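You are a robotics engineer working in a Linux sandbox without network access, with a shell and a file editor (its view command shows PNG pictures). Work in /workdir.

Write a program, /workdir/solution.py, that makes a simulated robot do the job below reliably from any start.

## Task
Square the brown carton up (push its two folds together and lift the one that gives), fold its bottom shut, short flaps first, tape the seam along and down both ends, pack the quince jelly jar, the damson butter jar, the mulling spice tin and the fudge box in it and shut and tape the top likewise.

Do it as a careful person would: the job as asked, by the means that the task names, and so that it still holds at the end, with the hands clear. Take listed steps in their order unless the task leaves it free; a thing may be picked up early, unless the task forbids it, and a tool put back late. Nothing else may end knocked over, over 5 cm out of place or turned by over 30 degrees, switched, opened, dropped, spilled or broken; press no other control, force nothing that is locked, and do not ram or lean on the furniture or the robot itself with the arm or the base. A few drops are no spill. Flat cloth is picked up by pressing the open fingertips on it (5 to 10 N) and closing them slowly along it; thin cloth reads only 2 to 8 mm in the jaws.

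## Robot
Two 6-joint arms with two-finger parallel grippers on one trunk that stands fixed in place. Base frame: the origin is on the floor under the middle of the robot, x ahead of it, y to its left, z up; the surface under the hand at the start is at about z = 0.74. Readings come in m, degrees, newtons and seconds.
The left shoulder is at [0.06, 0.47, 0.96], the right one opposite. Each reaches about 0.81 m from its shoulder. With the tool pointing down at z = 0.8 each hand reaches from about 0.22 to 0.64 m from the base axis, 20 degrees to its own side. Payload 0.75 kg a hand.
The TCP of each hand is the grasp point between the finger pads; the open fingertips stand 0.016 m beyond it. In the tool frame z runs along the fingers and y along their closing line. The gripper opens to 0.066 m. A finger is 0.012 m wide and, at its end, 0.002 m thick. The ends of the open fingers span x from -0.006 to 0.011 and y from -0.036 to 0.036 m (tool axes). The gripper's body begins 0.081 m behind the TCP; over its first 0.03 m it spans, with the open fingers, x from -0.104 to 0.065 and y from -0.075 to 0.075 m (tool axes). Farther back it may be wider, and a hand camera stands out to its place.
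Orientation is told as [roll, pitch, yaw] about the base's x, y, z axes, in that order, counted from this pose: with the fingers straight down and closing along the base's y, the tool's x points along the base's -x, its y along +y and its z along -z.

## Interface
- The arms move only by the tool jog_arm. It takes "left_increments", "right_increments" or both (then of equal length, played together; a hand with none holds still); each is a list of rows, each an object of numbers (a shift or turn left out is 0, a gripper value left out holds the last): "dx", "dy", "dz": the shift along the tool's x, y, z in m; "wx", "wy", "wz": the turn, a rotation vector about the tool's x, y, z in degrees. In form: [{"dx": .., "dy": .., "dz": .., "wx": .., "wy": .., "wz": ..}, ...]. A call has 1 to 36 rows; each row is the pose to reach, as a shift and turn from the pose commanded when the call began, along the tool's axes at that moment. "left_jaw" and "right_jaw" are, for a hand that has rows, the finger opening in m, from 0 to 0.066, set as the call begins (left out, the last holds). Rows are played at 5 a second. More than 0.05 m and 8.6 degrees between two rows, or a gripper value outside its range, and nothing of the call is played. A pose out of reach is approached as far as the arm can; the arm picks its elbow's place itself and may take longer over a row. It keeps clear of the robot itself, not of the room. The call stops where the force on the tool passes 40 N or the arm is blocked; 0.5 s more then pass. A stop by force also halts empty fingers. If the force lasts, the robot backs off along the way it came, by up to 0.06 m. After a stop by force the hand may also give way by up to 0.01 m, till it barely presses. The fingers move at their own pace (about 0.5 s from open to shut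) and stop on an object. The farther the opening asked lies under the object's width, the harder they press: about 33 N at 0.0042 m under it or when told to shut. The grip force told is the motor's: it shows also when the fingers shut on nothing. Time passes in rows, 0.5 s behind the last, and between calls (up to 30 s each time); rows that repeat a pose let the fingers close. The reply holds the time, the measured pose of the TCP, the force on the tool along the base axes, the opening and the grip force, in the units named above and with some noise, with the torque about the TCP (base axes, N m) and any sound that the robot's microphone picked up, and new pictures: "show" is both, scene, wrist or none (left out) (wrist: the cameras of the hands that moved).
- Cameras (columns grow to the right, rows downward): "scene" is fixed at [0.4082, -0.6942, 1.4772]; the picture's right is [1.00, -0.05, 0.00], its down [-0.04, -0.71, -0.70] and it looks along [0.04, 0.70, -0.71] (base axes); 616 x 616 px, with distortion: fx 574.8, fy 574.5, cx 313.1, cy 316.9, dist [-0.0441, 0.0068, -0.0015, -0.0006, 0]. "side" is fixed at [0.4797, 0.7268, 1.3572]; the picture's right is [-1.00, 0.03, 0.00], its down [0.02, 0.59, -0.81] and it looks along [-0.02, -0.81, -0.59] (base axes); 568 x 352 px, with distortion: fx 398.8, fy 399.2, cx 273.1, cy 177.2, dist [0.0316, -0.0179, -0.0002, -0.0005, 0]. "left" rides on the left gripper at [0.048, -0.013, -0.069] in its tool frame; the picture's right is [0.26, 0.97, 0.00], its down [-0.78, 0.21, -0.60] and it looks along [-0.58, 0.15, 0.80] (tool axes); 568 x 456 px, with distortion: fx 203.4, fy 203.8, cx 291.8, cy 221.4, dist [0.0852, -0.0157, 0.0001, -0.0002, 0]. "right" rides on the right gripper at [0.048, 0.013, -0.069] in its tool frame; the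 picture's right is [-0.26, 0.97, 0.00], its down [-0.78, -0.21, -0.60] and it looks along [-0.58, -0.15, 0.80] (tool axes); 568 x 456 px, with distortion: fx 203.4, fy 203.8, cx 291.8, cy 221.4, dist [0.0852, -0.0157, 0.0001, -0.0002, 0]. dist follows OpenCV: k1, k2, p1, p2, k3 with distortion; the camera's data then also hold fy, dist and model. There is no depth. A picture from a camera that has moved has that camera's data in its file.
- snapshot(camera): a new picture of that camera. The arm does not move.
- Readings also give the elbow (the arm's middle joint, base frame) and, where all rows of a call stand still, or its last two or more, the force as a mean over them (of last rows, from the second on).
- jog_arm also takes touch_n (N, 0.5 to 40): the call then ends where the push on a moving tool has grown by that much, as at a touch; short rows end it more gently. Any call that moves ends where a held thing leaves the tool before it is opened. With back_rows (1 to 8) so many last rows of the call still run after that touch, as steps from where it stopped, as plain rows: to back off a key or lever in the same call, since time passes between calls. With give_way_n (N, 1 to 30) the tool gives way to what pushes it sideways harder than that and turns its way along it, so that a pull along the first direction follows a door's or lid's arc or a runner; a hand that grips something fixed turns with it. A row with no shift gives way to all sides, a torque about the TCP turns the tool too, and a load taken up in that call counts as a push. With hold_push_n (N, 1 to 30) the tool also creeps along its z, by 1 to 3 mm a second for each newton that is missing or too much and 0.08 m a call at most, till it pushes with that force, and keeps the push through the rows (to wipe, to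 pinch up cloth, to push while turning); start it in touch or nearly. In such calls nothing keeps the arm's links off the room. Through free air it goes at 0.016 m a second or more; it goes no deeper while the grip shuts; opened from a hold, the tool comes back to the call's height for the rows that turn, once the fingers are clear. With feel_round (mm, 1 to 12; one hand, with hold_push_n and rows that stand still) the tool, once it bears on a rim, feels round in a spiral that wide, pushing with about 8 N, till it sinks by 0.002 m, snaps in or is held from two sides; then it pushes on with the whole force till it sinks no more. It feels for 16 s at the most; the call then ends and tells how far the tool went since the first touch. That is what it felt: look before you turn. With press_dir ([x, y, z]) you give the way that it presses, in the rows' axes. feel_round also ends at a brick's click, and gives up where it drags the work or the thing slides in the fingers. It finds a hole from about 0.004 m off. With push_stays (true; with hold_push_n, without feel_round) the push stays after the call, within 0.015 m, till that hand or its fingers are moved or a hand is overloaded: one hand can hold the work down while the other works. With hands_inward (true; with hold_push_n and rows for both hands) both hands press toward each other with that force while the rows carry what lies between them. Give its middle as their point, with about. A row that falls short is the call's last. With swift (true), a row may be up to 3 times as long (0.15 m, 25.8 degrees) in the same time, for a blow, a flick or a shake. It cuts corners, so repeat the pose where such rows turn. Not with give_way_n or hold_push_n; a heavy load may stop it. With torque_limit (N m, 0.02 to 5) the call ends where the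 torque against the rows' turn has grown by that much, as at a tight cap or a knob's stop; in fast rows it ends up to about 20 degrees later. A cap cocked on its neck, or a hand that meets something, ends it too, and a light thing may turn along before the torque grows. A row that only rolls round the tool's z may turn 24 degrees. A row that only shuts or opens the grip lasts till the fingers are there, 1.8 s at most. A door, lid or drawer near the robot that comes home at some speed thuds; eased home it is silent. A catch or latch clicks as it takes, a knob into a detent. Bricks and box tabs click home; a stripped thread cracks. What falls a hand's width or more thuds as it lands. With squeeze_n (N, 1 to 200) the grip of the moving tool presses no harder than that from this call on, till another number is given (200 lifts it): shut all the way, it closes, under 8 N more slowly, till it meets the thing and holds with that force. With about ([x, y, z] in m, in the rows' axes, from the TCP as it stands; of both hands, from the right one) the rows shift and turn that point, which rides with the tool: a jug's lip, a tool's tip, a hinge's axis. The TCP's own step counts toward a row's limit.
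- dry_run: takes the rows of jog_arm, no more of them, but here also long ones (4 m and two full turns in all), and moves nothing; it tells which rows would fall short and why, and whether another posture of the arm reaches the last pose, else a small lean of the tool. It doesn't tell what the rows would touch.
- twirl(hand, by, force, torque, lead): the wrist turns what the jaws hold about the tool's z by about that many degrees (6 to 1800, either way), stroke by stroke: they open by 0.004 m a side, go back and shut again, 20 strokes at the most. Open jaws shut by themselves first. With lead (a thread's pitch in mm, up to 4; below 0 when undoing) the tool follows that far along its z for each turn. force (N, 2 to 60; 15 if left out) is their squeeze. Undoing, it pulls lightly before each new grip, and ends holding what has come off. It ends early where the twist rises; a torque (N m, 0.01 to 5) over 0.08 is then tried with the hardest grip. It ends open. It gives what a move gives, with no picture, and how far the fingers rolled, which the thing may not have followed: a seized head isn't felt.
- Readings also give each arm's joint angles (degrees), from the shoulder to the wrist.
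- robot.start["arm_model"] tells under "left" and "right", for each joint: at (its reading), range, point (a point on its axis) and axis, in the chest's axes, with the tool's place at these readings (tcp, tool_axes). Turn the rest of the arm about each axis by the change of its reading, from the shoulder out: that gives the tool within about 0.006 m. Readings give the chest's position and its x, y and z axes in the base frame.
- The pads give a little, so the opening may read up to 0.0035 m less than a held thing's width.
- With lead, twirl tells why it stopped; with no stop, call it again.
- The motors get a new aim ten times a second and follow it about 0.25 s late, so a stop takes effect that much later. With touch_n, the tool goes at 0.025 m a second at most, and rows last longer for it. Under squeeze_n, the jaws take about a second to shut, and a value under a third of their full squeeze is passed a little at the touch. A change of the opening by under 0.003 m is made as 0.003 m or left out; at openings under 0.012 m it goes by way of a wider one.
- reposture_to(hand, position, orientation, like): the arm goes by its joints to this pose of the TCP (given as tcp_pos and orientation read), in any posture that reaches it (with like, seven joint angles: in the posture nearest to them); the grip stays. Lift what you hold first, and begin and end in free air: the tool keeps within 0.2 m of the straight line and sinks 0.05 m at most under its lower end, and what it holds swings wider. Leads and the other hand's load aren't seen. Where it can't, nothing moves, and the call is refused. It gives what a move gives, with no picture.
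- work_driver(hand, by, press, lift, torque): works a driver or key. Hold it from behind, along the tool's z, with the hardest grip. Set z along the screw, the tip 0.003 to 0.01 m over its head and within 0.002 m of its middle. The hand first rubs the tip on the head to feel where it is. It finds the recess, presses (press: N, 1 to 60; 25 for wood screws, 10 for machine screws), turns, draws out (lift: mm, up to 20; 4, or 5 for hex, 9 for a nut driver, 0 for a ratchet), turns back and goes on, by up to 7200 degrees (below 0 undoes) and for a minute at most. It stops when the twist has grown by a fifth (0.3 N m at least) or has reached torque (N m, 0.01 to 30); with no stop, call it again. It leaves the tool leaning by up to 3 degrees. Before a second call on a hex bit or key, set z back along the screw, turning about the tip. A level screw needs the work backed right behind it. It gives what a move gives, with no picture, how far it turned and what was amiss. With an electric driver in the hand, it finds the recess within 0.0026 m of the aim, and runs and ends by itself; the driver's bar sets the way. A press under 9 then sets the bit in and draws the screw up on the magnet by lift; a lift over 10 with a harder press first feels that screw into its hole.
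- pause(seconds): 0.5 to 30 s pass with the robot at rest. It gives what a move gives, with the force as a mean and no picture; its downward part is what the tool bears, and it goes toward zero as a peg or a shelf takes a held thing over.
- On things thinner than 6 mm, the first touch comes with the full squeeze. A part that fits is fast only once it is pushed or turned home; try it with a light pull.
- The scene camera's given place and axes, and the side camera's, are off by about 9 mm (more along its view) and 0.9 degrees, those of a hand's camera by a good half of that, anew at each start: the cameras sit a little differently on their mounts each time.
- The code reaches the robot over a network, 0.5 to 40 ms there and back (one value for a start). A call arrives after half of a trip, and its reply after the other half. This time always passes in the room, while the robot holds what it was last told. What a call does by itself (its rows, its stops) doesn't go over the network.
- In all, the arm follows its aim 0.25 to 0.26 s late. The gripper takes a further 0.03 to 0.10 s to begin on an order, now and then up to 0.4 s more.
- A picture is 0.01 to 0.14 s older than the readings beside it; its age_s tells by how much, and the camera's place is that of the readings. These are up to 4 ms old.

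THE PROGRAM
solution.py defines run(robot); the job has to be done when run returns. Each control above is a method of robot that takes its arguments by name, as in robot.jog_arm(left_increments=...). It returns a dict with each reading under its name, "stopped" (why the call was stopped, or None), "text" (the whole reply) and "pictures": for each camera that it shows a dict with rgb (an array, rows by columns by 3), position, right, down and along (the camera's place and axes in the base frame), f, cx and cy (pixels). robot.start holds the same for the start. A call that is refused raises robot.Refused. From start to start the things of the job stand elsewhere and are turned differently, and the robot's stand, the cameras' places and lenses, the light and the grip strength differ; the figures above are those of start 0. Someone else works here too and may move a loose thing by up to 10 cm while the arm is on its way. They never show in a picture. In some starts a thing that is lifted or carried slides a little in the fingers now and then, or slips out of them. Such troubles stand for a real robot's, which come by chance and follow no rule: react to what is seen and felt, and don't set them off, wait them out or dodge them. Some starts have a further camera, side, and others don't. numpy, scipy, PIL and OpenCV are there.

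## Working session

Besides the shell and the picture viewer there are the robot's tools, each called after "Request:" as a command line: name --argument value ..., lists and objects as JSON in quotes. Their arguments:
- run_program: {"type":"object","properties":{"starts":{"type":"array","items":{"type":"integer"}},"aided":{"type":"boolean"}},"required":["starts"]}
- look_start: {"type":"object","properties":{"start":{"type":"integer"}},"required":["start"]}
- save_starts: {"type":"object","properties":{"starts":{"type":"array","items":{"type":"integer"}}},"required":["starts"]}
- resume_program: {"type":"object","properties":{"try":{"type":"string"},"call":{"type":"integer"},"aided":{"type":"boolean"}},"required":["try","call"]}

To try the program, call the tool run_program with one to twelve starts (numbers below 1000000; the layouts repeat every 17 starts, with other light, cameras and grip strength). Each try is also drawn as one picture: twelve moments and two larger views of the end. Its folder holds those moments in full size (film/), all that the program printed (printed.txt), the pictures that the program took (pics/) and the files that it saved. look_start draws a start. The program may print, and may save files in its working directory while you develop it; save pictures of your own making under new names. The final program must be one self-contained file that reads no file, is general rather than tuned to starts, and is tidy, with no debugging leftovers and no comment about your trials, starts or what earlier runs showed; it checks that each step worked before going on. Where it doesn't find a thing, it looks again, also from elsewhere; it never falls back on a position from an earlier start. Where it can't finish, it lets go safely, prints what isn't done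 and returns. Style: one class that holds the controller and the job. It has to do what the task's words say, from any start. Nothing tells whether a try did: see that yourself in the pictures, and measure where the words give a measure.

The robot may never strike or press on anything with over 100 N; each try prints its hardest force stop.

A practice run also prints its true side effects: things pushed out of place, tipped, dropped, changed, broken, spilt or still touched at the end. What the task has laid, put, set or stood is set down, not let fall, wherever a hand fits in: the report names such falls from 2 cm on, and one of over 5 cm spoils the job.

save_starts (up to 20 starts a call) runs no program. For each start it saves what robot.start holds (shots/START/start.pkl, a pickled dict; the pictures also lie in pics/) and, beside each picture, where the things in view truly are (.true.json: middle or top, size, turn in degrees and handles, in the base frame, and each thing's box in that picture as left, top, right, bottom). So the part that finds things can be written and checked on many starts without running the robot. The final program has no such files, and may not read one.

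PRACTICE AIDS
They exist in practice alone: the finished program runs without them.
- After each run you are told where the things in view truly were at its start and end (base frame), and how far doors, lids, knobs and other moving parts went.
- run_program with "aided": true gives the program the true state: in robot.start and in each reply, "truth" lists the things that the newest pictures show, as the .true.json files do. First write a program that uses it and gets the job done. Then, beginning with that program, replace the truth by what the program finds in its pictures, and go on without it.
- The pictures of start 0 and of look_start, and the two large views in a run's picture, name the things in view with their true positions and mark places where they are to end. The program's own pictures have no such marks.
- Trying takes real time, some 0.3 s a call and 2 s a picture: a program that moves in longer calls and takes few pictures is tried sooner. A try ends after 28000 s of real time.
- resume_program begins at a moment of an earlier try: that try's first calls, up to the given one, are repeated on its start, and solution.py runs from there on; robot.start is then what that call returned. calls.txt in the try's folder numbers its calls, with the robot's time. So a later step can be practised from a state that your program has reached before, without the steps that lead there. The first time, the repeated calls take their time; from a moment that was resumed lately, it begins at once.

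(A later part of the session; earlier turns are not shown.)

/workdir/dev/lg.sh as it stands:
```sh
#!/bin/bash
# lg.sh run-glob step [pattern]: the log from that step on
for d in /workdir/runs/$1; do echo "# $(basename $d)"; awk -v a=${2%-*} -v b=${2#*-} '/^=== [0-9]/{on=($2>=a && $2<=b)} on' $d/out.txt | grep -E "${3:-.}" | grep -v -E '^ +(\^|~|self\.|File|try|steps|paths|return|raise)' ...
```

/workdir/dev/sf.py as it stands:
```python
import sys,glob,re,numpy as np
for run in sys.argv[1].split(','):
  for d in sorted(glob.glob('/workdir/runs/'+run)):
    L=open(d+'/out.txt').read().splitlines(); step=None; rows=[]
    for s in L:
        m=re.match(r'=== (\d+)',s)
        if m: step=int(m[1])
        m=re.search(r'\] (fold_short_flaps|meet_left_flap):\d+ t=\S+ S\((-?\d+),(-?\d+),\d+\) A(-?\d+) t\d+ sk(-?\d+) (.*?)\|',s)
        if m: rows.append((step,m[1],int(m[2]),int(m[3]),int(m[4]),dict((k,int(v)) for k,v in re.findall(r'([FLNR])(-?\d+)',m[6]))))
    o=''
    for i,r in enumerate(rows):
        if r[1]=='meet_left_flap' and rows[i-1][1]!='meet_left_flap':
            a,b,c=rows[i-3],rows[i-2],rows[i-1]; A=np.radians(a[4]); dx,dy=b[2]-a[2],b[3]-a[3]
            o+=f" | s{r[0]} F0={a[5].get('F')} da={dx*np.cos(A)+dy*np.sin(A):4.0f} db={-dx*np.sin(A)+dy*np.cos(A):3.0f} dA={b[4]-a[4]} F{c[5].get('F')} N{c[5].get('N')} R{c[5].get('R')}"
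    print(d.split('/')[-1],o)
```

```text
truly, at the start (base frame, m): brown carton middle [0.42, -0.14, 0.742], turned -90.0 degrees; quince jelly jar middle [0.514, 0.244, 0.784], turned -85.0 degrees; brown carton inside top [0.375, -0.14, 0.818], turned -90.0 degrees; damson butter jar middle [0.512, 0.154, 0.784], turned -85.0 degrees; mulling spice tin middle [0.414, 0.246, 0.773], turned -99.0 degrees; fudge box middle [0.412, 0.156, 0.766], turned -88.0 degrees; brown carton left bottom flap middle [0.335, -0.105, 0.748], turned to 0.0 degrees (shut 90.0, open 0.0); brown carton front bottom flap middle [0.331, -0.14, 0.742], turned to 0.0 degrees (shut 90.0, open 0.0); brown carton left wall middle [0.42, -0.105, 0.748], turned to 2.0 degrees (shut 90.0, open 0.0); brown carton back bottom flap middle [0.331, -0.29, 0.751], turned to 0.0 degrees (shut 90.0, open 0.0); brown carton back wall middle [0.42, -0.29, 0.751], turned to 178.0 degrees (shut 90.0, open 0.0); brown carton left top flap middle [0.505, -0.105, 0.748], turned to 0.0 degrees (shut 90.0, open 0.0); brown carton front top flap middle [0.509, -0.14, 0.742], turned to 0.0 degrees (shut 90.0, open 0.0); brown carton back top flap middle [0.509, -0.29, 0.751], turned to 0.0 degrees (shut 90.0, open 0.0)
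truly, at the end (base frame, m): brown carton middle [0.345, -0.22, 0.792], turned 146.0 degrees; brown carton right top flap middle [0.327, -0.114, 0.839], turned to 90.0 degrees (shut 90.0, open 0.0); brown carton front top flap middle [0.366, -0.188, 0.844], turned to 89.2 degrees (shut 90.0, open 0.0); brown carton back top flap middle [0.408, -0.123, 0.843], turned to 90.3 degrees (shut 90.0, open 0.0); brown carton right wall middle [0.295, -0.093, 0.792], turned to 89.3 degrees (shut 90.0, open 0.0); brown carton left top flap middle [0.448, -0.197, 0.839], turned to 90.0 degrees (shut 90.0, open 0.0); brown carton back wall middle [0.43, -0.092, 0.792], turned to 90.7 degrees (shut 90.0, open 0.0); brown carton right bottom flap middle [0.327, -0.114, 0.745], turned to 89.7 degrees (shut 90.0, open 0.0); brown carton left wall middle [0.48, -0.219, 0.792], turned to 89.3 degrees (shut 90.0, open 0.0); preserves board middle [0.463, 0.2, 0.744], turned -91.0 degrees
truly, parts that move: brown carton left bottom flap turns from 90 (shut) to 0 (open) degrees: 0 at the start, 0 to 105.5 on the way, 89.7 at the end; brown carton front bottom flap turns from 90 (shut) to 0 (open) degrees: 0 at the start, -4.8 to 90.3 on the way, 90 at the end; brown carton left wall turns from 90 (shut) to 0 (open) degrees: 2 at the start, 2 to 135 on the way, 89.3 at the end; brown carton back bottom flap turns from 90 (shut) to 0 (open) degrees: 0 at the start, -1.5 to 90.3 on the way, 90 at the end; brown carton back wall turns from 90 (shut) to 0 (open) degrees: 178 at the start, 45 to 178 on the way, 90.7 at the end; brown carton left top flap turns from 90 (shut) to 0 (open) degrees: 0 at the start, -2.3 to 102.6 on the way, 90 at the end; brown carton front top flap turns from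 90 (shut) to 0 (open) degrees: 0 at the start, -111.8 to 90.3 on the way, 89.2 at the end; brown carton back top flap turns from 90 (shut) to 0 (open) degrees: 0 at the start, -109.5 to 90.3 on the way, 90.3 at the end

start 434: the program ran to its end; ended at 688 s after 577 calls; force stops 0; side effects: none; picture: runs/079_start434/film.png
truly, at the start (base frame, m): brown carton middle [0.37, -0.19, 0.742], turned -90.0 degrees; quince jelly jar middle [0.327, 0.146, 0.784], turned 99.0 degrees; brown carton inside top [0.325, -0.19, 0.818], turned -90.0 degrees; damson butter jar middle [0.322, 0.236, 0.784], turned 99.0 degrees; mulling spice tin middle [0.427, 0.152, 0.773], turned 85.0 degrees; fudge box middle [0.422, 0.242, 0.766], turned 96.0 degrees; brown carton left bottom flap middle [0.285, -0.155, 0.748], turned to 0.0 degrees (shut 90.0, open 0.0); preserves board middle [0.375, 0.194, 0.744], turned 93.0 degrees; brown carton left wall middle [0.37, -0.155, 0.748], turned to 2.0 degrees (shut 90.0, open 0.0); brown carton front bottom flap middle [0.281, -0.19, 0.742], turned to 0.0 degrees (shut 90.0, open 0.0); brown carton left top flap middle [0.455, -0.155, 0.748], turned to 0.0 degrees (shut 90.0, open 0.0); brown carton front top flap middle [0.459, -0.19, 0.742], turned to 0.0 degrees (shut 90.0, open 0.0); brown carton back bottom flap middle [0.281, -0.34, 0.751], turned to 0.0 degrees (shut 90.0, open 0.0); brown carton back wall middle [0.37, -0.34, 0.751], turned to 178.0 degrees (shut 90.0, open 0.0); brown carton right bottom flap middle [0.285, -0.375, 0.744], turned to -0.0 degrees (shut 90.0, open 0.0); brown carton right wall middle [0.37, -0.375, 0.744], turned to 2.0 degrees (shut 90.0, open 0.0)
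truly, at the end (base frame, m): brown carton middle [0.352, -0.214, 0.792], turned 146.0 degrees; brown carton right top flap middle [0.333, -0.107, 0.839], turned to 90.0 degrees (shut 90.0, open 0.0); brown carton front top flap middle [0.373, -0.182, 0.843], turned to 90.3 degrees (shut 90.0, open 0.0); brown carton back top flap middle [0.413, -0.116, 0.843], turned to 90.3 degrees (shut 90.0, open 0.0); brown carton right wall middle [0.301, -0.086, 0.792], turned to 88.2 degrees (shut 90.0, open 0.0); brown carton left top flap middle [0.454, -0.191, 0.839], turned to 90.0 degrees (shut 90.0, open 0.0); brown carton back wall middle [0.435, -0.084, 0.792], turned to 91.8 degrees (shut 90.0, open 0.0); brown carton left wall middle [0.486, -0.212, 0.792], turned to 88.2 degrees (shut 90.0, open 0.0); preserves board middle [0.375, 0.194, 0.744], turned 93.0 degrees
truly, parts that move: brown carton left bottom flap turns from 90 (shut) to 0 (open) degrees: 0 at the start, 0 to 107 on the way, 89.7 at the end; brown carton left wall turns from 90 (shut) to 0 (open) degrees: 2 at the start, 2 to 135 on the way, 88.2 at the end; brown carton front bottom flap turns from 90 (shut) to 0 (open) degrees: 0 at the start, -3.9 to 90.3 on the way, 90 at the end; brown carton left top flap turns from 90 (shut) to 0 (open) degrees: 0 at the start, -1.9 to 101.4 on the way, 90 at the end; brown carton front top flap turns from 90 (shut) to 0 (open) degrees: 0 at the start, -109.2 to 90.3 on the way, 90.3 at the end; brown carton back bottom flap turns from 90 (shut) to 0 (open) degrees: 0 at the start, -0.5 to 90.3 on the way, 90 at the end; brown carton back wall turns from 90 (shut) to 0 (open) degrees: 178 at the start, 45 to 178 on the way, 91.8 at the end; brown carton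 right bottom flap turns from 90 (shut) to 0 (open) degrees: -0 at the start, -0 to 107.6 on the way, 89.7 at the end
Trying again, as the spice tin slipped out of the fingers
Trying again, as the damson jar slipped out of the fingers
Trying again, as the tape did not take on the seam

start 435: the program ran to its end; ended at 638 s after 507 calls; force stops 0; side effects: none; picture: runs/079_start435/film.png
truly, at the start (base frame, m): brown carton middle [0.37, -0.24, 0.742], turned -90.0 degrees; quince jelly jar middle [0.421, 0.183, 0.784], turned -115.0 degrees; brown carton inside top [0.325, -0.24, 0.818], turned -90.0 degrees; damson butter jar middle [0.375, 0.106, 0.784], turned -115.0 degrees; mulling spice tin middle [0.335, 0.234, 0.773], turned -129.0 degrees; fudge box middle [0.289, 0.157, 0.766], turned -118.0 degrees; preserves board middle [0.355, 0.17, 0.744], turned -121.0 degrees; brown carton left wall middle [0.37, -0.205, 0.748], turned to 2.0 degrees (shut 90.0, open 0.0); brown carton left top flap middle [0.455, -0.205, 0.748], turned to 0.0 degrees (shut 90.0, open 0.0); brown carton front top flap middle [0.459, -0.24, 0.742], turned to 0.0 degrees (shut 90.0, open 0.0); brown carton left bottom flap middle [0.285, -0.205, 0.748], turned to 0.0 degrees (shut 90.0, open 0.0); brown carton back wall middle [0.37, -0.39, 0.751], turned to 178.0 degrees (shut 90.0, open 0.0); brown carton front bottom flap middle [0.281, -0.24, 0.742], turned to 0.0 degrees (shut 90.0, open 0.0); brown carton back top flap middle [0.459, -0.39, 0.751], turned to 0.0 degrees (shut 90.0, open 0.0); brown carton back bottom flap middle [0.281, -0.39, 0.751], turned to 0.0 degrees (shut 90.0, open 0.0); brown carton right wall middle [0.37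, -0.425, 0.744], turned to 2.0 degrees (shut 90.0, open 0.0)
truly, at the end (base frame, m): brown carton middle [0.341, -0.232, 0.792], turned 147.0 degrees; brown carton right top flap middle [0.321, -0.128, 0.839], turned to 90.0 degrees (shut 90.0, open 0.0); brown carton front top flap middle [0.362, -0.2, 0.843], turned to 90.3 degrees (shut 90.0, open 0.0); brown carton back top flap middle [0.404, -0.135, 0.843], turned to 90.3 degrees (shut 90.0, open 0.0); brown carton right wall middle [0.289, -0.107, 0.792], turned to 90.0 degrees (shut 90.0, open 0.0); brown carton left top flap middle [0.445, -0.207, 0.839], turned to 90.0 degrees (shut 90.0, open 0.0); brown carton back wall middle [0.424, -0.103, 0.792], turned to 90.0 degrees (shut 90.0, open 0.0); brown carton right bottom flap middle [0.321, -0.128, 0.745], turned to 89.7 degrees (shut 90.0, open 0.0); brown carton left wall middle [0.477, -0.228, 0.792], turned to 90.0 degrees (shut 90.0, open 0.0); preserves board middle [0.355, 0.17, 0.744], turned -121.0 degrees
truly, parts that move: brown carton left wall turns from 90 (shut) to 0 (open) degrees: 2 at the start, 2 to 135 on the way, 90 at the end; brown carton left top flap turns from 90 (shut) to 0 (open) degrees: 0 at the start, -2.3 to 103 on the way, 90 at the end; brown carton front top flap turns from 90 (shut) to 0 (open) degrees: 0 at the start, -110.1 to 90.3 on the way, 90.3 at the end; brown carton left bottom flap turns from 90 (shut) to 0 (open) degrees: 0 at the start, 0 to 104.5 on the way, 89.7 at the end; brown carton back wall turns from 90 (shut) to 0 (open) degrees: 178 at the start, 45 to 178 on the way, 90 at the end; brown carton front bottom flap turns from 90 (shut) to 0 (open) degrees: 0 at the start, -6.5 to 90.3 on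 the way, 89.7 at the end; brown carton back top flap turns from 90 (shut) to 0 (open) degrees: 0 at the start, -105.8 to 90.3 on the way, 90.3 at the end; brown carton back bottom flap turns from 90 (shut) to 0 (open) degrees: 0 at the start, 0 to 90.3 on the way, 90 at the end

start 436: the program ran to its end; ended at 595 s after 485 calls; force stops 0; side effects: none; picture: runs/079_start436/film.png
truly, at the start (base frame, m): brown carton middle [0.42, -0.04, 0.742], turned -90.0 degrees; quince jelly jar middle [0.421, 0.304, 0.784], turned 176.0 degrees; brown carton inside top [0.375, -0.04, 0.818], turned -90.0 degrees; damson butter jar middle [0.333, 0.32, 0.784], turned 176.0 degrees; mulling spice tin middle [0.439, 0.402, 0.773], turned 162.0 degrees; fudge box middle [0.351, 0.418, 0.766], turned 173.0 degrees; brown carton left bottom flap middle [0.335, -0.005, 0.748], turned to 0.0 degrees (shut 90.0, open 0.0); brown carton front bottom flap middle [0.331, -0.04, 0.742], turned to 0.0 degrees (shut 90.0, open 0.0); brown carton left wall middle [0.42, -0.005, 0.748], turned to 2.0 degrees (shut 90.0, open 0.0); brown carton back bottom flap middle [0.331, -0.19, 0.751], turned to 0.0 degrees (shut 90.0, open 0.0); brown carton left top flap middle [0.505, -0.005, 0.748], turned to 0.0 degrees (shut 90.0, open 0.0); brown carton back wall middle [0.42, -0.19, 0.751], turned to 178.0 degrees (shut 90.0, open 0.0); brown carton front top flap middle [0.509, -0.04, 0.742], turned to 0.0 degrees (shut 90.0, open 0.0); brown carton right bottom flap middle [0.335, -0.225, 0.744], turned to -0.0 degrees (shut 90.0, open 0.0); brown carton right wall middle [0.42, -0.225, 0.744], turned to 2.0 degrees (shut 90.0, open 0.0); preserves board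 middle [0.386, 0.361, 0.744], turned 170.0 degrees
truly, at the end (base frame, m): brown carton middle [0.346, -0.212, 0.792], turned 146.0 degrees; brown carton right top flap middle [0.328, -0.108, 0.839], turned to 90.0 degrees (shut 90.0, open 0.0); brown carton front top flap middle [0.368, -0.181, 0.843], turned to 90.3 degrees (shut 90.0, open 0.0); brown carton back top flap middle [0.411, -0.116, 0.843], turned to 90.3 degrees (shut 90.0, open 0.0); brown carton right wall middle [0.296, -0.086, 0.792], turned to 90.0 degrees (shut 90.0, open 0.0); brown carton left top flap middle [0.45, -0.189, 0.839], turned to 90.0 degrees (shut 90.0, open 0.0); brown carton back wall middle [0.432, -0.085, 0.792], turned to 90.0 degrees (shut 90.0, open 0.0); brown carton right bottom flap middle [0.328, -0.108, 0.745], turned to 89.7 degrees (shut 90.0, open 0.0); brown carton left wall middle [0.482, -0.21, 0.792], turned to 90.0 degrees (shut 90.0, open 0.0); red tape gun middle [0.463, -0.382, 0.769], turned -6.0 degrees
truly, parts that move: brown carton left bottom flap turns from 90 (shut) to 0 (open) degrees: 0 at the start, 0 to 104.5 on the way, 89.7 at the end; brown carton front bottom flap turns from 90 (shut) to 0 (open) degrees: 0 at the start, -5.1 to 90.3 on the way, 90 at the end; brown carton left wall turns from 90 (shut) to 0 (open) degrees: 2 at the start, 2 to 135 on the way, 90 at the end; brown carton back bottom flap turns from 90 (shut) to 0 (open) degrees: 0 at the start, -1.5 to 90.3 on the way, 90 at the end; brown carton left top flap turns from 90 (shut) to 0 (open) degrees: 0 at the start, -2.3 to 100.9 on the way, 90 at the end; brown carton back wall turns from 90 (shut) to 0 (open) degrees: 178 at the start, 45 to 178 on the way, 90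 at the end; brown carton front top flap turns from 90 (shut) to 0 (open) degrees: 0 at the start, -111.6 to 90.3 on the way, 90.3 at the end; brown carton right bottom flap turns from 90 (shut) to 0 (open) degrees: -0 at the start, -0 to 107 on the way, 89.7 at the end
Trying again, as the spice tin is not in the jaws

start 437: the program ran to its end; ended at 630 s after 501 calls; force stops 0; side effects: none; picture: runs/079_start437/film.png
truly, at the start (base frame, m): brown carton middle [0.37, -0.19, 0.742], turned -90.0 degrees; quince jelly jar middle [0.354, 0.142, 0.784], turned 107.0 degrees; brown carton inside top [0.325, -0.19, 0.818], turned -90.0 degrees; damson butter jar middle [0.336, 0.231, 0.784], turned 107.0 degrees; mulling spice tin middle [0.452, 0.161, 0.773], turned 93.0 degrees; fudge box middle [0.434, 0.25, 0.766], turned 104.0 degrees; preserves board middle [0.394, 0.196, 0.744], turned 101.0 degrees; brown carton left bottom flap middle [0.285, -0.155, 0.748], turned to 0.0 degrees (shut 90.0, open 0.0); brown carton front bottom flap middle [0.281, -0.19, 0.742], turned to 0.0 degrees (shut 90.0, open 0.0); brown carton left wall middle [0.37, -0.155, 0.748], turned to 2.0 degrees (shut 90.0, open 0.0); brown carton left top flap middle [0.455, -0.155, 0.748], turned to 0.0 degrees (shut 90.0, open 0.0); brown carton front top flap middle [0.459, -0.19, 0.742], turned to 0.0 degrees (shut 90.0, open 0.0); brown carton back bottom flap middle [0.281, -0.34, 0.751], turned to 0.0 degrees (shut 90.0, open 0.0); brown carton back wall middle [0.37, -0.34, 0.751], turned to 178.0 degrees (shut 90.0, open 0.0); brown carton right bottom flap middle [0.285, -0.375, 0.744], turned to -0.0 degrees (shut 90.0, open 0.0); brown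 carton right wall middle [0.37, -0.375, 0.744], turned to 2.0 degrees (shut 90.0, open 0.0)
truly, at the end (base frame, m): brown carton middle [0.348, -0.219, 0.792], turned 148.0 degrees; brown carton right top flap middle [0.327, -0.116, 0.839], turned to 90.0 degrees (shut 90.0, open 0.0); brown carton front top flap middle [0.368, -0.186, 0.843], turned to 90.3 degrees (shut 90.0, open 0.0); brown carton back top flap middle [0.411, -0.122, 0.843], turned to 90.3 degrees (shut 90.0, open 0.0); brown carton right wall middle [0.295, -0.095, 0.792], turned to 90.9 degrees (shut 90.0, open 0.0); brown carton left top flap middle [0.453, -0.193, 0.839], turned to 90.0 degrees (shut 90.0, open 0.0); brown carton back wall middle [0.432, -0.09, 0.792], turned to 89.1 degrees (shut 90.0, open 0.0); brown carton left wall middle [0.485, -0.213, 0.792], turned to 90.9 degrees (shut 90.0, open 0.0); brown carton front bottom flap middle [0.368, -0.186, 0.742], turned to 90.0 degrees (shut 90.0, open 0.0); preserves board middle [0.394, 0.196, 0.744], turned 101.0 degrees; red tape gun middle [0.412, -0.606, 0.769], turned -9.0 degrees
truly, parts that move: brown carton left bottom flap turns from 90 (shut) to 0 (open) degrees: 0 at the start, 0 to 106.8 on the way, 89.7 at the end; brown carton front bottom flap turns from 90 (shut) to 0 (open) degrees: 0 at the start, -4.8 to 90.3 on the way, 90 at the end; brown carton left wall turns from 90 (shut) to 0 (open) degrees: 2 at the start, 2 to 135 on the way, 90.9 at the end; brown carton left top flap turns from 90 (shut) to 0 (open) degrees: 0 at the start, -2.2 to 105 on the way, 90 at the end; brown carton front top flap turns from 90 (shut) to 0 (open) degrees: 0 at the start, -109.3 to 90.3 on the way, 90.3 at the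 end; brown carton back bottom flap turns from 90 (shut) to 0 (open) degrees: 0 at the start, -1.3 to 90.3 on the way, 89.9 at the end; brown carton back wall turns from 90 (shut) to 0 (open) degrees: 178 at the start, 45 to 178 on the way, 89.1 at the end; brown carton right bottom flap turns from 90 (shut) to 0 (open) degrees: -0 at the start, -0 to 107.8 on the way, 89.7 at the end

start 438: the program ran to its end; ended at 670 s after 533 calls; force stops 0; side effects: none; picture: runs/079_start438/film.png
truly, at the start (base frame, m): brown carton middle [0.37, -0.24, 0.742], turned -90.0 degrees; quince jelly jar middle [0.508, 0.187, 0.784], turned -89.0 degrees; brown carton inside top [0.325, -0.24, 0.818], turned -90.0 degrees; damson butter jar middle [0.5, 0.097, 0.784], turned -89.0 degrees; mulling spice tin middle [0.409, 0.196, 0.773], turned -103.0 degrees; fudge box middle [0.401, 0.106, 0.766], turned -92.0 degrees; brown carton left wall middle [0.37, -0.205, 0.748], turned to 2.0 degrees (shut 90.0, open 0.0); brown carton left bottom flap middle [0.285, -0.205, 0.748], turned to 0.0 degrees (shut 90.0, open 0.0); brown carton front bottom flap middle [0.281, -0.24, 0.742], turned to 0.0 degrees (shut 90.0, open 0.0); brown carton left top flap middle [0.455, -0.205, 0.748], turned to 0.0 degrees (shut 90.0, open 0.0); brown carton front top flap middle [0.459, -0.24, 0.742], turned to 0.0 degrees (shut 90.0, open 0.0); brown carton back wall middle [0.37, -0.39, 0.751], turned to 178.0 degrees (shut 90.0, open 0.0); brown carton back bottom flap middle [0.281, -0.39, 0.751], turned to 0.0 degrees (shut 90.0, open 0.0); brown carton back top flap middle [0.459, -0.39, 0.751], turned to 0.0 degrees (shut 90.0, open 0.0); carton leaflet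 middle [0.636, -0.181, 0.873], turned -89.0 degrees
truly, at the end (base frame, m): brown carton middle [0.346, -0.208, 0.792], turned 145.0 degrees; brown carton right top flap middle [0.329, -0.102, 0.839], turned to 90.0 degrees (shut 90.0, open 0.0); brown carton front top flap middle [0.368, -0.177, 0.843], turned to 89.9 degrees (shut 90.0, open 0.0); brown carton back top flap middle [0.41, -0.112, 0.843], turned to 90.3 degrees (shut 90.0, open 0.0); brown carton right wall middle [0.297, -0.081, 0.792], turned to 89.2 degrees (shut 90.0, open 0.0); brown carton left top flap middle [0.449, -0.187, 0.839], turned to 90.0 degrees (shut 90.0, open 0.0); brown carton back wall middle [0.432, -0.081, 0.792], turned to 90.8 degrees (shut 90.0, open 0.0); brown carton right bottom flap middle [0.329, -0.102, 0.745], turned to 89.7 degrees (shut 90.0, open 0.0); brown carton left wall middle [0.481, -0.208, 0.792], turned to 89.2 degrees (shut 90.0, open 0.0); preserves board middle [0.455, 0.146, 0.744], turned -95.0 degrees; carton leaflet middle [0.637, -0.181, 0.873], turned -89.0 degrees
truly, parts that move: brown carton left wall turns from 90 (shut) to 0 (open) degrees: 2 at the start, 2 to 135 on the way, 89.2 at the end; brown carton left bottom flap turns from 90 (shut) to 0 (open) degrees: 0 at the start, 0 to 105 on the way, 89.7 at the end; brown carton front bottom flap turns from 90 (shut) to 0 (open) degrees: 0 at the start, -5.2 to 90.3 on the way, 90 at the end; brown carton left top flap turns from 90 (shut) to 0 (open) degrees: 0 at the start, -2.2 to 102.8 on the way, 90 at the end; brown carton front top flap turns from 90 (shut) to 0 (open) degrees: 0 at the start, -112.2 to 90.3 on the way, 89.9 at the end; brown carton back wall turns from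 90 (shut) to 0 (open) degrees: 178 at the start, 45 to 178 on the way, 90.8 at the end; brown carton back bottom flap turns from 90 (shut) to 0 (open) degrees: 0 at the start, -1.5 to 90.3 on the way, 90 at the end; brown carton back top flap turns from 90 (shut) to 0 (open) degrees: 0 at the start, -107.4 to 90.3 on the way, 90.3 at the end
Trying again, as the fudge box slipped out of the fingers

start 439: the program ran to its end; ended at 595 s after 490 calls; force stops 0; side effects: none; picture: runs/079_start439/film.png
truly, at the start (base frame, m): brown carton middle [0.47, -0.14, 0.742], turned -90.0 degrees; quince jelly jar middle [0.399, 0.205, 0.784], turned 94.0 degrees; brown carton inside top [0.425, -0.14, 0.818], turned -90.0 degrees; damson butter jar middle [0.402, 0.295, 0.784], turned 94.0 degrees; mulling spice tin middle [0.499, 0.203, 0.773], turned 80.0 degrees; fudge box middle [0.502, 0.293, 0.766], turned 91.0 degrees; preserves board middle [0.45, 0.249, 0.744], turned 88.0 degrees; brown carton left bottom flap middle [0.385, -0.105, 0.748], turned to 0.0 degrees (shut 90.0, open 0.0); brown carton front bottom flap middle [0.381, -0.14, 0.742], turned to 0.0 degrees (shut 90.0, open 0.0); brown carton left wall middle [0.47, -0.105, 0.748], turned to 2.0 degrees (shut 90.0, open 0.0); brown carton back bottom flap middle [0.381, -0.29, 0.751], turned to 0.0 degrees (shut 90.0, open 0.0); brown carton back wall middle [0.47, -0.29, 0.751], turned to 178.0 degrees (shut 90.0, open 0.0); brown carton right bottom flap middle [0.385, -0.325, 0.744], turned to -0.0 degrees (shut 90.0, open 0.0); brown carton left top flap middle [0.555, -0.105, 0.748], turned to 0.0 degrees (shut 90.0, open 0.0); brown carton front top flap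 middle [0.559, -0.14, 0.742], turned to 0.0 degrees (shut 90.0, open 0.0); brown carton right wall middle [0.47, -0.325, 0.744], turned to 2.0 degrees (shut 90.0, open 0.0)
truly, at the end (base frame, m): brown carton middle [0.354, -0.191, 0.792], turned 147.0 degrees; brown carton right top flap middle [0.334, -0.086, 0.839], turned to 90.0 degrees (shut 90.0, open 0.0); brown carton front top flap middle [0.374, -0.158, 0.844], turned to 89.4 degrees (shut 90.0, open 0.0); brown carton back top flap middle [0.416, -0.093, 0.843], turned to 90.3 degrees (shut 90.0, open 0.0); brown carton right wall middle [0.302, -0.065, 0.792], turned to 89.7 degrees (shut 90.0, open 0.0); brown carton left top flap middle [0.457, -0.166, 0.839], turned to 90.0 degrees (shut 90.0, open 0.0); brown carton back wall middle [0.437, -0.061, 0.792], turned to 90.3 degrees (shut 90.0, open 0.0); brown carton right bottom flap middle [0.334, -0.086, 0.745], turned to 89.7 degrees (shut 90.0, open 0.0); brown carton left wall middle [0.489, -0.187, 0.792], turned to 89.7 degrees (shut 90.0, open 0.0); preserves board middle [0.45, 0.249, 0.744], turned 88.0 degrees
truly, parts that move: brown carton left bottom flap turns from 90 (shut) to 0 (open) degrees: 0 at the start, 0 to 104.3 on the way, 89.7 at the end; brown carton front bottom flap turns from 90 (shut) to 0 (open) degrees: 0 at the start, -6 to 90.3 on the way, 90 at the end; brown carton left wall turns from 90 (shut) to 0 (open) degrees: 2 at the start, 2 to 135 on the way, 89.7 at the end; brown carton back bottom flap turns from 90 (shut) to 0 (open) degrees: 0 at the start, -1.5 to 90.3 on the way, 90 at the end; brown carton back wall turns from 90 (shut) to 0 (open) degrees: 178 at the start, 45 to 178 on the way, 90.3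 at the end; brown carton right bottom flap turns from 90 (shut) to 0 (open) degrees: -0 at the start, -0 to 106.5 on the way, 89.7 at the end; brown carton left top flap turns from 90 (shut) to 0 (open) degrees: 0 at the start, -2.1 to 103.4 on the way, 90 at the end; brown carton front top flap turns from 90 (shut) to 0 (open) degrees: 0 at the start, -113 to 90.3 on the way, 89.4 at the end

start 440: the program ran to its end; ended at 564 s after 475 calls; force stops 0; side effects: none; picture: runs/079_start440/film.png
truly, at the start (base frame, m): brown carton middle [0.37, -0.09, 0.742], turned -90.0 degrees; quince jelly jar middle [0.442, 0.271, 0.784], turned 91.0 degrees; brown carton inside top [0.325, -0.09, 0.818], turned -90.0 degrees; damson butter jar middle [0.45, 0.36, 0.784], turned 91.0 degrees; mulling spice tin middle [0.542, 0.262, 0.773], turned 77.0 degrees; fudge box middle [0.55, 0.351, 0.766], turned 88.0 degrees; brown carton left wall middle [0.37, -0.055, 0.748], turned to 2.0 degrees (shut 90.0, open 0.0); brown carton left bottom flap middle [0.285, -0.055, 0.748], turned to 0.0 degrees (shut 90.0, open 0.0); brown carton front bottom flap middle [0.281, -0.09, 0.742], turned to 0.0 degrees (shut 90.0, open 0.0); brown carton left top flap middle [0.455, -0.055, 0.748], turned to 0.0 degrees (shut 90.0, open 0.0); brown carton front top flap middle [0.459, -0.09, 0.742], turned to 0.0 degrees (shut 90.0, open 0.0); brown carton back wall middle [0.37, -0.24, 0.751], turned to 178.0 degrees (shut 90.0, open 0.0); brown carton back bottom flap middle [0.281, -0.24, 0.751], turned to 0.0 degrees (shut 90.0, open 0.0); preserves board middle [0.496, 0.311, 0.744], turned 85.0 degrees; brown carton back top flap middle [0.459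, -0.24, 0.751], turned to 0.0 degrees (shut 90.0, open 0.0); brown carton right wall middle [0.37, -0.275, 0.744], turned to 2.0 degrees (shut 90.0, open 0.0)
truly, at the end (base frame, m): brown carton middle [0.347, -0.208, 0.792], turned 146.0 degrees; brown carton right top flap middle [0.328, -0.101, 0.839], turned to 90.0 degrees (shut 90.0, open 0.0); brown carton front top flap middle [0.369, -0.176, 0.843], turned to 90.3 degrees (shut 90.0, open 0.0); brown carton back top flap middle [0.408, -0.11, 0.843], turned to 90.3 degrees (shut 90.0, open 0.0); brown carton right wall middle [0.296, -0.081, 0.792], turned to 88.4 degrees (shut 90.0, open 0.0); brown carton left top flap middle [0.449, -0.185, 0.839], turned to 90.0 degrees (shut 90.0, open 0.0); brown carton back wall middle [0.43, -0.078, 0.792], turned to 91.6 degrees (shut 90.0, open 0.0); brown carton right bottom flap middle [0.328, -0.101, 0.745], turned to 89.7 degrees (shut 90.0, open 0.0); brown carton left wall middle [0.482, -0.205, 0.792], turned to 88.4 degrees (shut 90.0, open 0.0); red tape gun middle [0.466, -0.508, 0.769], turned -17.0 degrees
truly, parts that move: brown carton left wall turns from 90 (shut) to 0 (open) degrees: 2 at the start, 2 to 135 on the way, 88.4 at the end; brown carton left bottom flap turns from 90 (shut) to 0 (open) degrees: 0 at the start, 0 to 107.1 on the way, 89.7 at the end; brown carton front bottom flap turns from 90 (shut) to 0 (open) degrees: 0 at the start, -5.1 to 90.3 on the way, 90 at the end; brown carton left top flap turns from 90 (shut) to 0 (open) degrees: 0 at the start, -2.3 to 102.1 on the way, 90 at the end; brown carton front top flap turns from 90 (shut) to 0 (open) degrees: 0 at the start, -108.8 to 90.3 on the way, 90.3 at the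 end; brown carton back wall turns from 90 (shut) to 0 (open) degrees: 178 at the start, 45 to 178 on the way, 91.6 at the end; brown carton back bottom flap turns from 90 (shut) to 0 (open) degrees: 0 at the start, -1.1 to 90.3 on the way, 90 at the end; brown carton back top flap turns from 90 (shut) to 0 (open) degrees: 0 at the start, -109.4 to 90.3 on the way, 90.3 at the end

start 441: the program ran to its end; ended at 637 s after 506 calls; force stops 0; side effects: none; picture: runs/079_start441/film.png
truly, at the start (base frame, m): brown carton middle [0.37, -0.19, 0.742], turned -90.0 degrees; quince jelly jar middle [0.45, 0.175, 0.784], turned -84.0 degrees; brown carton inside top [0.325, -0.19, 0.818], turned -90.0 degrees; damson butter jar middle [0.45, 0.085, 0.784], turned -84.0 degrees; mulling spice tin middle [0.35, 0.175, 0.773], turned -98.0 degrees; fudge box middle [0.35, 0.085, 0.766], turned -87.0 degrees; preserves board middle [0.4, 0.13, 0.744], turned -90.0 degrees; brown carton back wall middle [0.37, -0.34, 0.751], turned to 178.0 degrees (shut 90.0, open 0.0); brown carton back top flap middle [0.459, -0.34, 0.751], turned to 0.0 degrees (shut 90.0, open 0.0); brown carton right wall middle [0.37, -0.375, 0.744], turned to 2.0 degrees (shut 90.0, open 0.0); brown carton left wall middle [0.37, -0.155, 0.748], turned to 2.0 degrees (shut 90.0, open 0.0); brown carton back bottom flap middle [0.281, -0.34, 0.751], turned to 0.0 degrees (shut 90.0, open 0.0); brown carton front top flap middle [0.459, -0.19, 0.742], turned to 0.0 degrees (shut 90.0, open 0.0); brown carton right top flap middle [0.455, -0.375, 0.744], turned to -0.0 degrees (shut 90.0, open 0.0); brown carton left top flap middle [0.455, -0.155, 0.748], turned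 to 0.0 degrees (shut 90.0, open 0.0); brown carton left bottom flap middle [0.285, -0.155, 0.748], turned to 0.0 degrees (shut 90.0, open 0.0)
truly, at the end (base frame, m): brown carton middle [0.348, -0.202, 0.792], turned 146.0 degrees; brown carton right top flap middle [0.329, -0.096, 0.839], turned to 90.0 degrees (shut 90.0, open 0.0); brown carton front top flap middle [0.369, -0.17, 0.843], turned to 89.9 degrees (shut 90.0, open 0.0); brown carton back top flap middle [0.41, -0.104, 0.843], turned to 90.3 degrees (shut 90.0, open 0.0); brown carton right wall middle [0.297, -0.075, 0.792], turned to 88.9 degrees (shut 90.0, open 0.0); brown carton left top flap middle [0.451, -0.179, 0.839], turned to 90.0 degrees (shut 90.0, open 0.0); brown carton back wall middle [0.431, -0.073, 0.792], turned to 91.1 degrees (shut 90.0, open 0.0); brown carton right bottom flap middle [0.329, -0.096, 0.745], turned to 89.7 degrees (shut 90.0, open 0.0); brown carton left wall middle [0.483, -0.199, 0.792], turned to 88.9 degrees (shut 90.0, open 0.0); brown carton front bottom flap middle [0.369, -0.17, 0.742], turned to 90.0 degrees (shut 90.0, open 0.0); preserves board middle [0.4, 0.13, 0.744], turned -90.0 degrees
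truly, parts that move: brown carton back wall turns from 90 (shut) to 0 (open) degrees: 178 at the start, 45 to 178 on the way, 91.1 at the end; brown carton back top flap turns from 90 (shut) to 0 (open) degrees: 0 at the start, -110.6 to 90.3 on the way, 90.3 at the end; brown carton right wall turns from 90 (shut) to 0 (open) degrees: 2 at the start, 2 to 135 on the way, 88.9 at the end; brown carton left wall turns from 90 (shut) to 0 (open) degrees: 2 at the start, 2 to 135 on the way, 88.9 at the end; brown carton back bottom flap turns from 90 (shut) to 0 (open) degrees: 0 at the start, -1.5 to 90.3 on the way, 90 at the end; brown carton front top flap turns from 90 (shut) to 0 (open) degrees: 0 at the start, -111.4 to 90.3 on the way, 89.9 at the end; brown carton right top flap turns from 90 (shut) to 0 (open) degrees: -0 at the start, -0 to 101.7 on the way, 90 at the end; brown carton left top flap turns from 90 (shut) to 0 (open) degrees: 0 at the start, -3.2 to 102.3 on the way, 90 at the end
```

```bash
cd /workdir/runs; for r in 079_start*; do echo "== $r: $(awk '/^=== [0-9]/{s=$2} /LOST|BAD|RETRY|Error|=== END|=== FAI/{print s": "substr($0,1,90)}' $r/out.txt | tr -s ' ' | tr '\n' ';')"; done; cd ../dev; W=220 ./lg.sh 079_start431 9 | head -50; python3 sf.py "079_*" | cut -c1-140
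```

```text
== 079_start430: 0: see#0 ag[152 78 60 128] 5.6s [ 430 -140] A-0 sk-87 ERR[10 0 0 1] BAD;18: === END 591.1;
== 079_start431: 9: RETRY the fudge box is not in the jaws;9: RETRY the left arm was blocked;9: RETRY the left arm was blocked;9: RETRY the left arm was blocked;9: === FAILED ^^^^^^^^^^^^^^^^^^^^^^^^^^^;9: raise RuntimeError(f'the {culprit} arm was blocked');9: RuntimeError: the left arm was blocked;
== 079_start432: 5: RETRY the tape ran off the seam;5: RETRY the tape ran off the seam;18: === END 635.0;
== 079_start433: 18: === END 637.0;
== 079_start434: 10: RETRY the spice tin slipped out of the fingers;12: RETRY the damson jar slipped out of the fingers;16: RETRY the tape did not take on the seam;18: === END 687.8;
== 079_start435: 18: === END 638.1;
== 079_start436: 10: RETRY the spice tin is not in the jaws;18: === END 595.2;
== 079_start437: 18: === END 629.8;
== 079_start438: 9: RETRY the fudge box slipped out of the fingers;18: === END 669.8;
== 079_start439: 18: === END 594.5;
== 079_start440: 1: see#5 ag[89 69 81 69] 0.5s [ 398 -112] A5 sk-19 ERR[ 2 10 0 -4] BAD;18: === END 563.6;
== 079_start441: 18: === END 636.5;
# 079_start431
=== 9 pack the fudge box call=246 W=574
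[247] pick:1686(344,-131,792) A0 t90 sk-1 F0 L-55 N0 R-56 |l e=[4 -2 2] F=[10 -7 0] w=66
 refine#33 fud[259 287]ERR[-3 2]0 1.55
[251] pick:1686(344,-131,792) A0 t90 sk-1 F0 L-55 N0 R-56 |l e=[1 0 1] F=[3 -1 7] w=66
 refine#34 fud[259 288]ERR[-3 3]0 1.58
[255] pick:1688(344,-131,792) A0 t90 sk-1 F0 L-55 N0 R-56 |l e=[3 -3 8] F=[-2 6 26] w=65
[256] pick:1689(344,-131,792) A0 t90 sk-1 F0 L-55 N0 R-56 |l e=[9 -5 8] F=[6 1 20] w=30
 RETRY the fudge box is not in the jaws
[257] back_off:1002(344,-131,792) A0 t90 sk-1 F0 L-55 N0 R-56 |l e=[2 -6 7] F=[-4 2 22] w=65
[258] back_off:1004(344,-131,792) A0 t90 sk-1 F0 L-55 N0 R-56 |l e=[-1 -1 -3] F=[1 1 -8] w=66
[259] look_over_goods:1750(344,-131,792) A0 t90 sk-1 F0 L-55 N0 R-56 |l e=[1 0 -1] F=[-1 10 -7] w=66
[261] look_over_goods:1750(344,-131,792) A0 t90 sk-1 F0 L-55 N0 R-56 |l e=[1 -1 2] F=[4 -9 6] w=66
 goods#37 fud[287 268]ERR[-5 3]-4 1.56 spi[347 290]ERR[-5 3] 1.31 qui[351 190]ERR[-3 3] 1.18 dam[261 188]ERR[-3 3] 1.19
[265] pick:1686(344,-131,792) A0 t90 sk-1 F0 L-55 N0 R-56 |l e=[0 -1 -1] F=[1 -2 7] w=66
 refine#38 fud[290 268]ERR[-2 3]0 1.61
[269] pick:1686(344,-131,792) A0 t90 sk-1 F0 L-55 N0 R-56 |l e=[1 0 1] F=[2 -2 6] w=66
 refine#39 fud[289 269]ERR[-3 4]0 1.41
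[274] pick:1688(344,-131,792) A0 t90 sk-1 F0 L-55 N0 R-56 |r e=[1 0 1] F=[1 1 -3] w=66
[274] pick:1688(344,-131,792) A0 t90 sk-1 F0 L-55 N0 R-56 |l e=[0 0 0] F=[-3 0 -2] w=66
 RETRY the left arm was blocked
[275] back_off:1002(344,-131,792) A0 t90 sk-1 F0 L-55 N0 R-56 |l e=[0 0 0] F=[3 -5 0] w=66
[276] back_off:1004(344,-131,792) A0 t90 sk-1 F0 L-55 N0 R-56 |l e=[2 0 2] F=[1 0 -8] w=66
[278] look_over_goods:1750(344,-131,792) A0 t90 sk-1 F0 L-55 N0 R-56 |l e=[1 0 6] F=[0 2 -2] w=66
[280] look_over_goods:1750(344,-131,792) A0 t90 sk-1 F0 L-55 N0 R-56 |l e=[-1 -1 0] F=[4 -10 6] w=66
 goods#42 fud[288 267]ERR[-4 2]-4 1.56 spi[348 289]ERR[-4 2] 1.36 qui[352 189]ERR[-2 2] 1.22 dam[262 187]ERR[-2 2] 1.41
[284] pick:1686(344,-131,792) A0 t90 sk-1 F0 L-55 N0 R-56 |l e=[0 1 -1] F=[1 -2 7] w=66
 refine#43 fud[290 267]ERR[-2 2]0 1.49
[288] pick:1686(344,-131,792) A0 t90 sk-1 F0 L-55 N0 R-56 |l e=[2 -1 2] F=[2 -1 6] w=66
 refine#44 fud[290 269]ERR[-2 4]-1 1.32
[293] pick:1688(344,-131,792) A0 t90 sk-1 F0 L-55 N0 R-56 |r e=[1 0 2] F=[-6 0 0] w=66
[293] pick:1688(344,-131,792) A0 t90 sk-1 F0 L-55 N0 R-56 |l e=[0 0 0] F=[-2 1 0] w=66
 RETRY the left arm was blocked
[294] back_off:1002(344,-131,792) A0 t90 sk-1 F0 L-55 N0 R-56 |l e=[0 0 0] F=[-5 3 0] w=66
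[295] back_off:1004(344,-131,792) A0 t90 sk-1 F0 L-55 N0 R-56 |l e=[0 0 2] F=[-1 -1 -10] w=66
[297] look_over_goods:1750(344,-131,792) A0 t90 sk-1 F0 L-55 N0 R-56 |l e=[0 -1 5] F=[-1 -1 0] w=66
[299] look_over_goods:1750(344,-131,792) A0 t90 sk-1 F0 L-55 N0 R-56 |l e=[-2 -1 1] F=[4 -10 6] w=66
 goods#47 fud[286 267]ERR[-6 2]-4 1.58 spi[348 289]ERR[-4 2] 1.37 qui[350 189]ERR[-4 2] 1.24 dam[262 187]ERR[-2 2] 1.34
[303] pick:1686(344,-131,792) A0 t90 sk-1 F0 L-55 N0 R-56 |l e=[-2 0 1] F=[1 -2 6] w=66
 refine#48 fud[290 266]ERR[-2 1]0 1.02
[307] pick:1686(344,-131,792) A0 t90 sk-1 F0 L-55 N0 R-56 |l e=[0 1 1] F=[2 -1 7] w=66
 refine#49 fud[290 269]ERR[-2 4]0 1.51
[312] pick:1688(344,-131,792) A0 t90 sk-1 F0 L-55 N0 R-56 |r e=[0 0 0] F=[0 0 1] w=66
[312] pick:1688(344,-131,792) A0 t90 sk-1 F0 L-55 N0 R-56 |l e=[0 0 0] F=[-1 1 2] w=66
 RETRY the left arm was blocked
[313] back_off:1002(344,-131,792) A0 t90 sk-1 F0 L-55 N0 R-56 |l e=[0 0 0] F=[-1 1 0] w=66
[314] back_off:1004(344,-131,792) A0 t90 sk-1 F0 L-55 N0 R-56 |l e=[0 1 2] F=[0 0 -8] w=66
[316] look_over_goods:1750(344,-131,792) A0 t90 sk-1 F0 L-55 N0 R-56 |l e=[-1 -1 4] F=[1 -3 3] w=66
[318] look_over_goods:1750(344,-131,792) A0 t90 sk-1 F0 L-55 N0 R-56 |l e=[-1 0 -2] F=[5 -9 6] w=66
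 goods#52 fud[287 267]ERR[-5 2]-4 1.62 spi[349 287]ERR[-3 1] 1.44 qui[351 189]ERR[-3 2] 1.28 dam[261 187]ERR[-3 2] 1.31
079_start430  | s3 F0=60 da=  -4 db= -7 dA=-1 F106 N96 R-7 | s14 F0=57 da=   1 db= -1 dA=0 F102 N100 R-57
079_start431  | s3 F0=59 da=  -2 db= -7 dA=-1 F102 N99 R-6
079_start432  | s3 F0=59 da=  -7 db= -9 dA=-2 F106 N89 R-5 | s14 F0=56 da=   0 db=  0 dA=0 F101 N98 R-55
079_start433  | s3 F0=60 da=  -3 db= -6 dA=-1 F105 N100 R-5 | s14 F0=58 da=   0 db=  0 dA=0 F102 N100 R-56
079_start434  | s3 F0=58 da=  -3 db= -7 dA=-2 F103 N96 R-4 | s14 F0=55 da=   0 db=  0 dA=0 F101 N102 R-54
079_start435  | s3 F0=59 da= -10 db= -9 dA=-2 F107 N87 R-6 | s14 F0=56 da=   0 db= -2 dA=0 F102 N99 R-54
079_start436  | s3 F0=58 da=  -4 db= -8 dA=-2 F104 N91 R-5 | s14 F0=57 da=   0 db=  0 dA=0 F100 N100 R-56
079_start437  | s3 F0=57 da=  -9 db= -6 dA=-2 F106 N85 R-5 | s14 F0=56 da=   0 db=  0 dA=0 F104 N96 R-54
079_start438  | s3 F0=60 da=  -3 db= -6 dA=-1 F106 N95 R-5 | s14 F0=56 da=   0 db=  0 dA=0 F102 N101 R-56
079_start439  | s3 F0=58 da=  -3 db= -6 dA=-1 F103 N95 R-6 | s14 F0=57 da=   0 db= -2 dA=0 F102 N98 R-56
079_start440  | s3 F0=60 da=  -9 db= -8 dA=-2 F107 N84 R-5 | s14 F0=56 da=   0 db=  0 dA=0 F102 N100 R-54
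079_start441  | s3 F0=59 da= -11 db= -8 dA=-2 F107 N85 R-5 | s14 F0=57 da=   1 db= -2 dA=0 F102 N101 R-55
```

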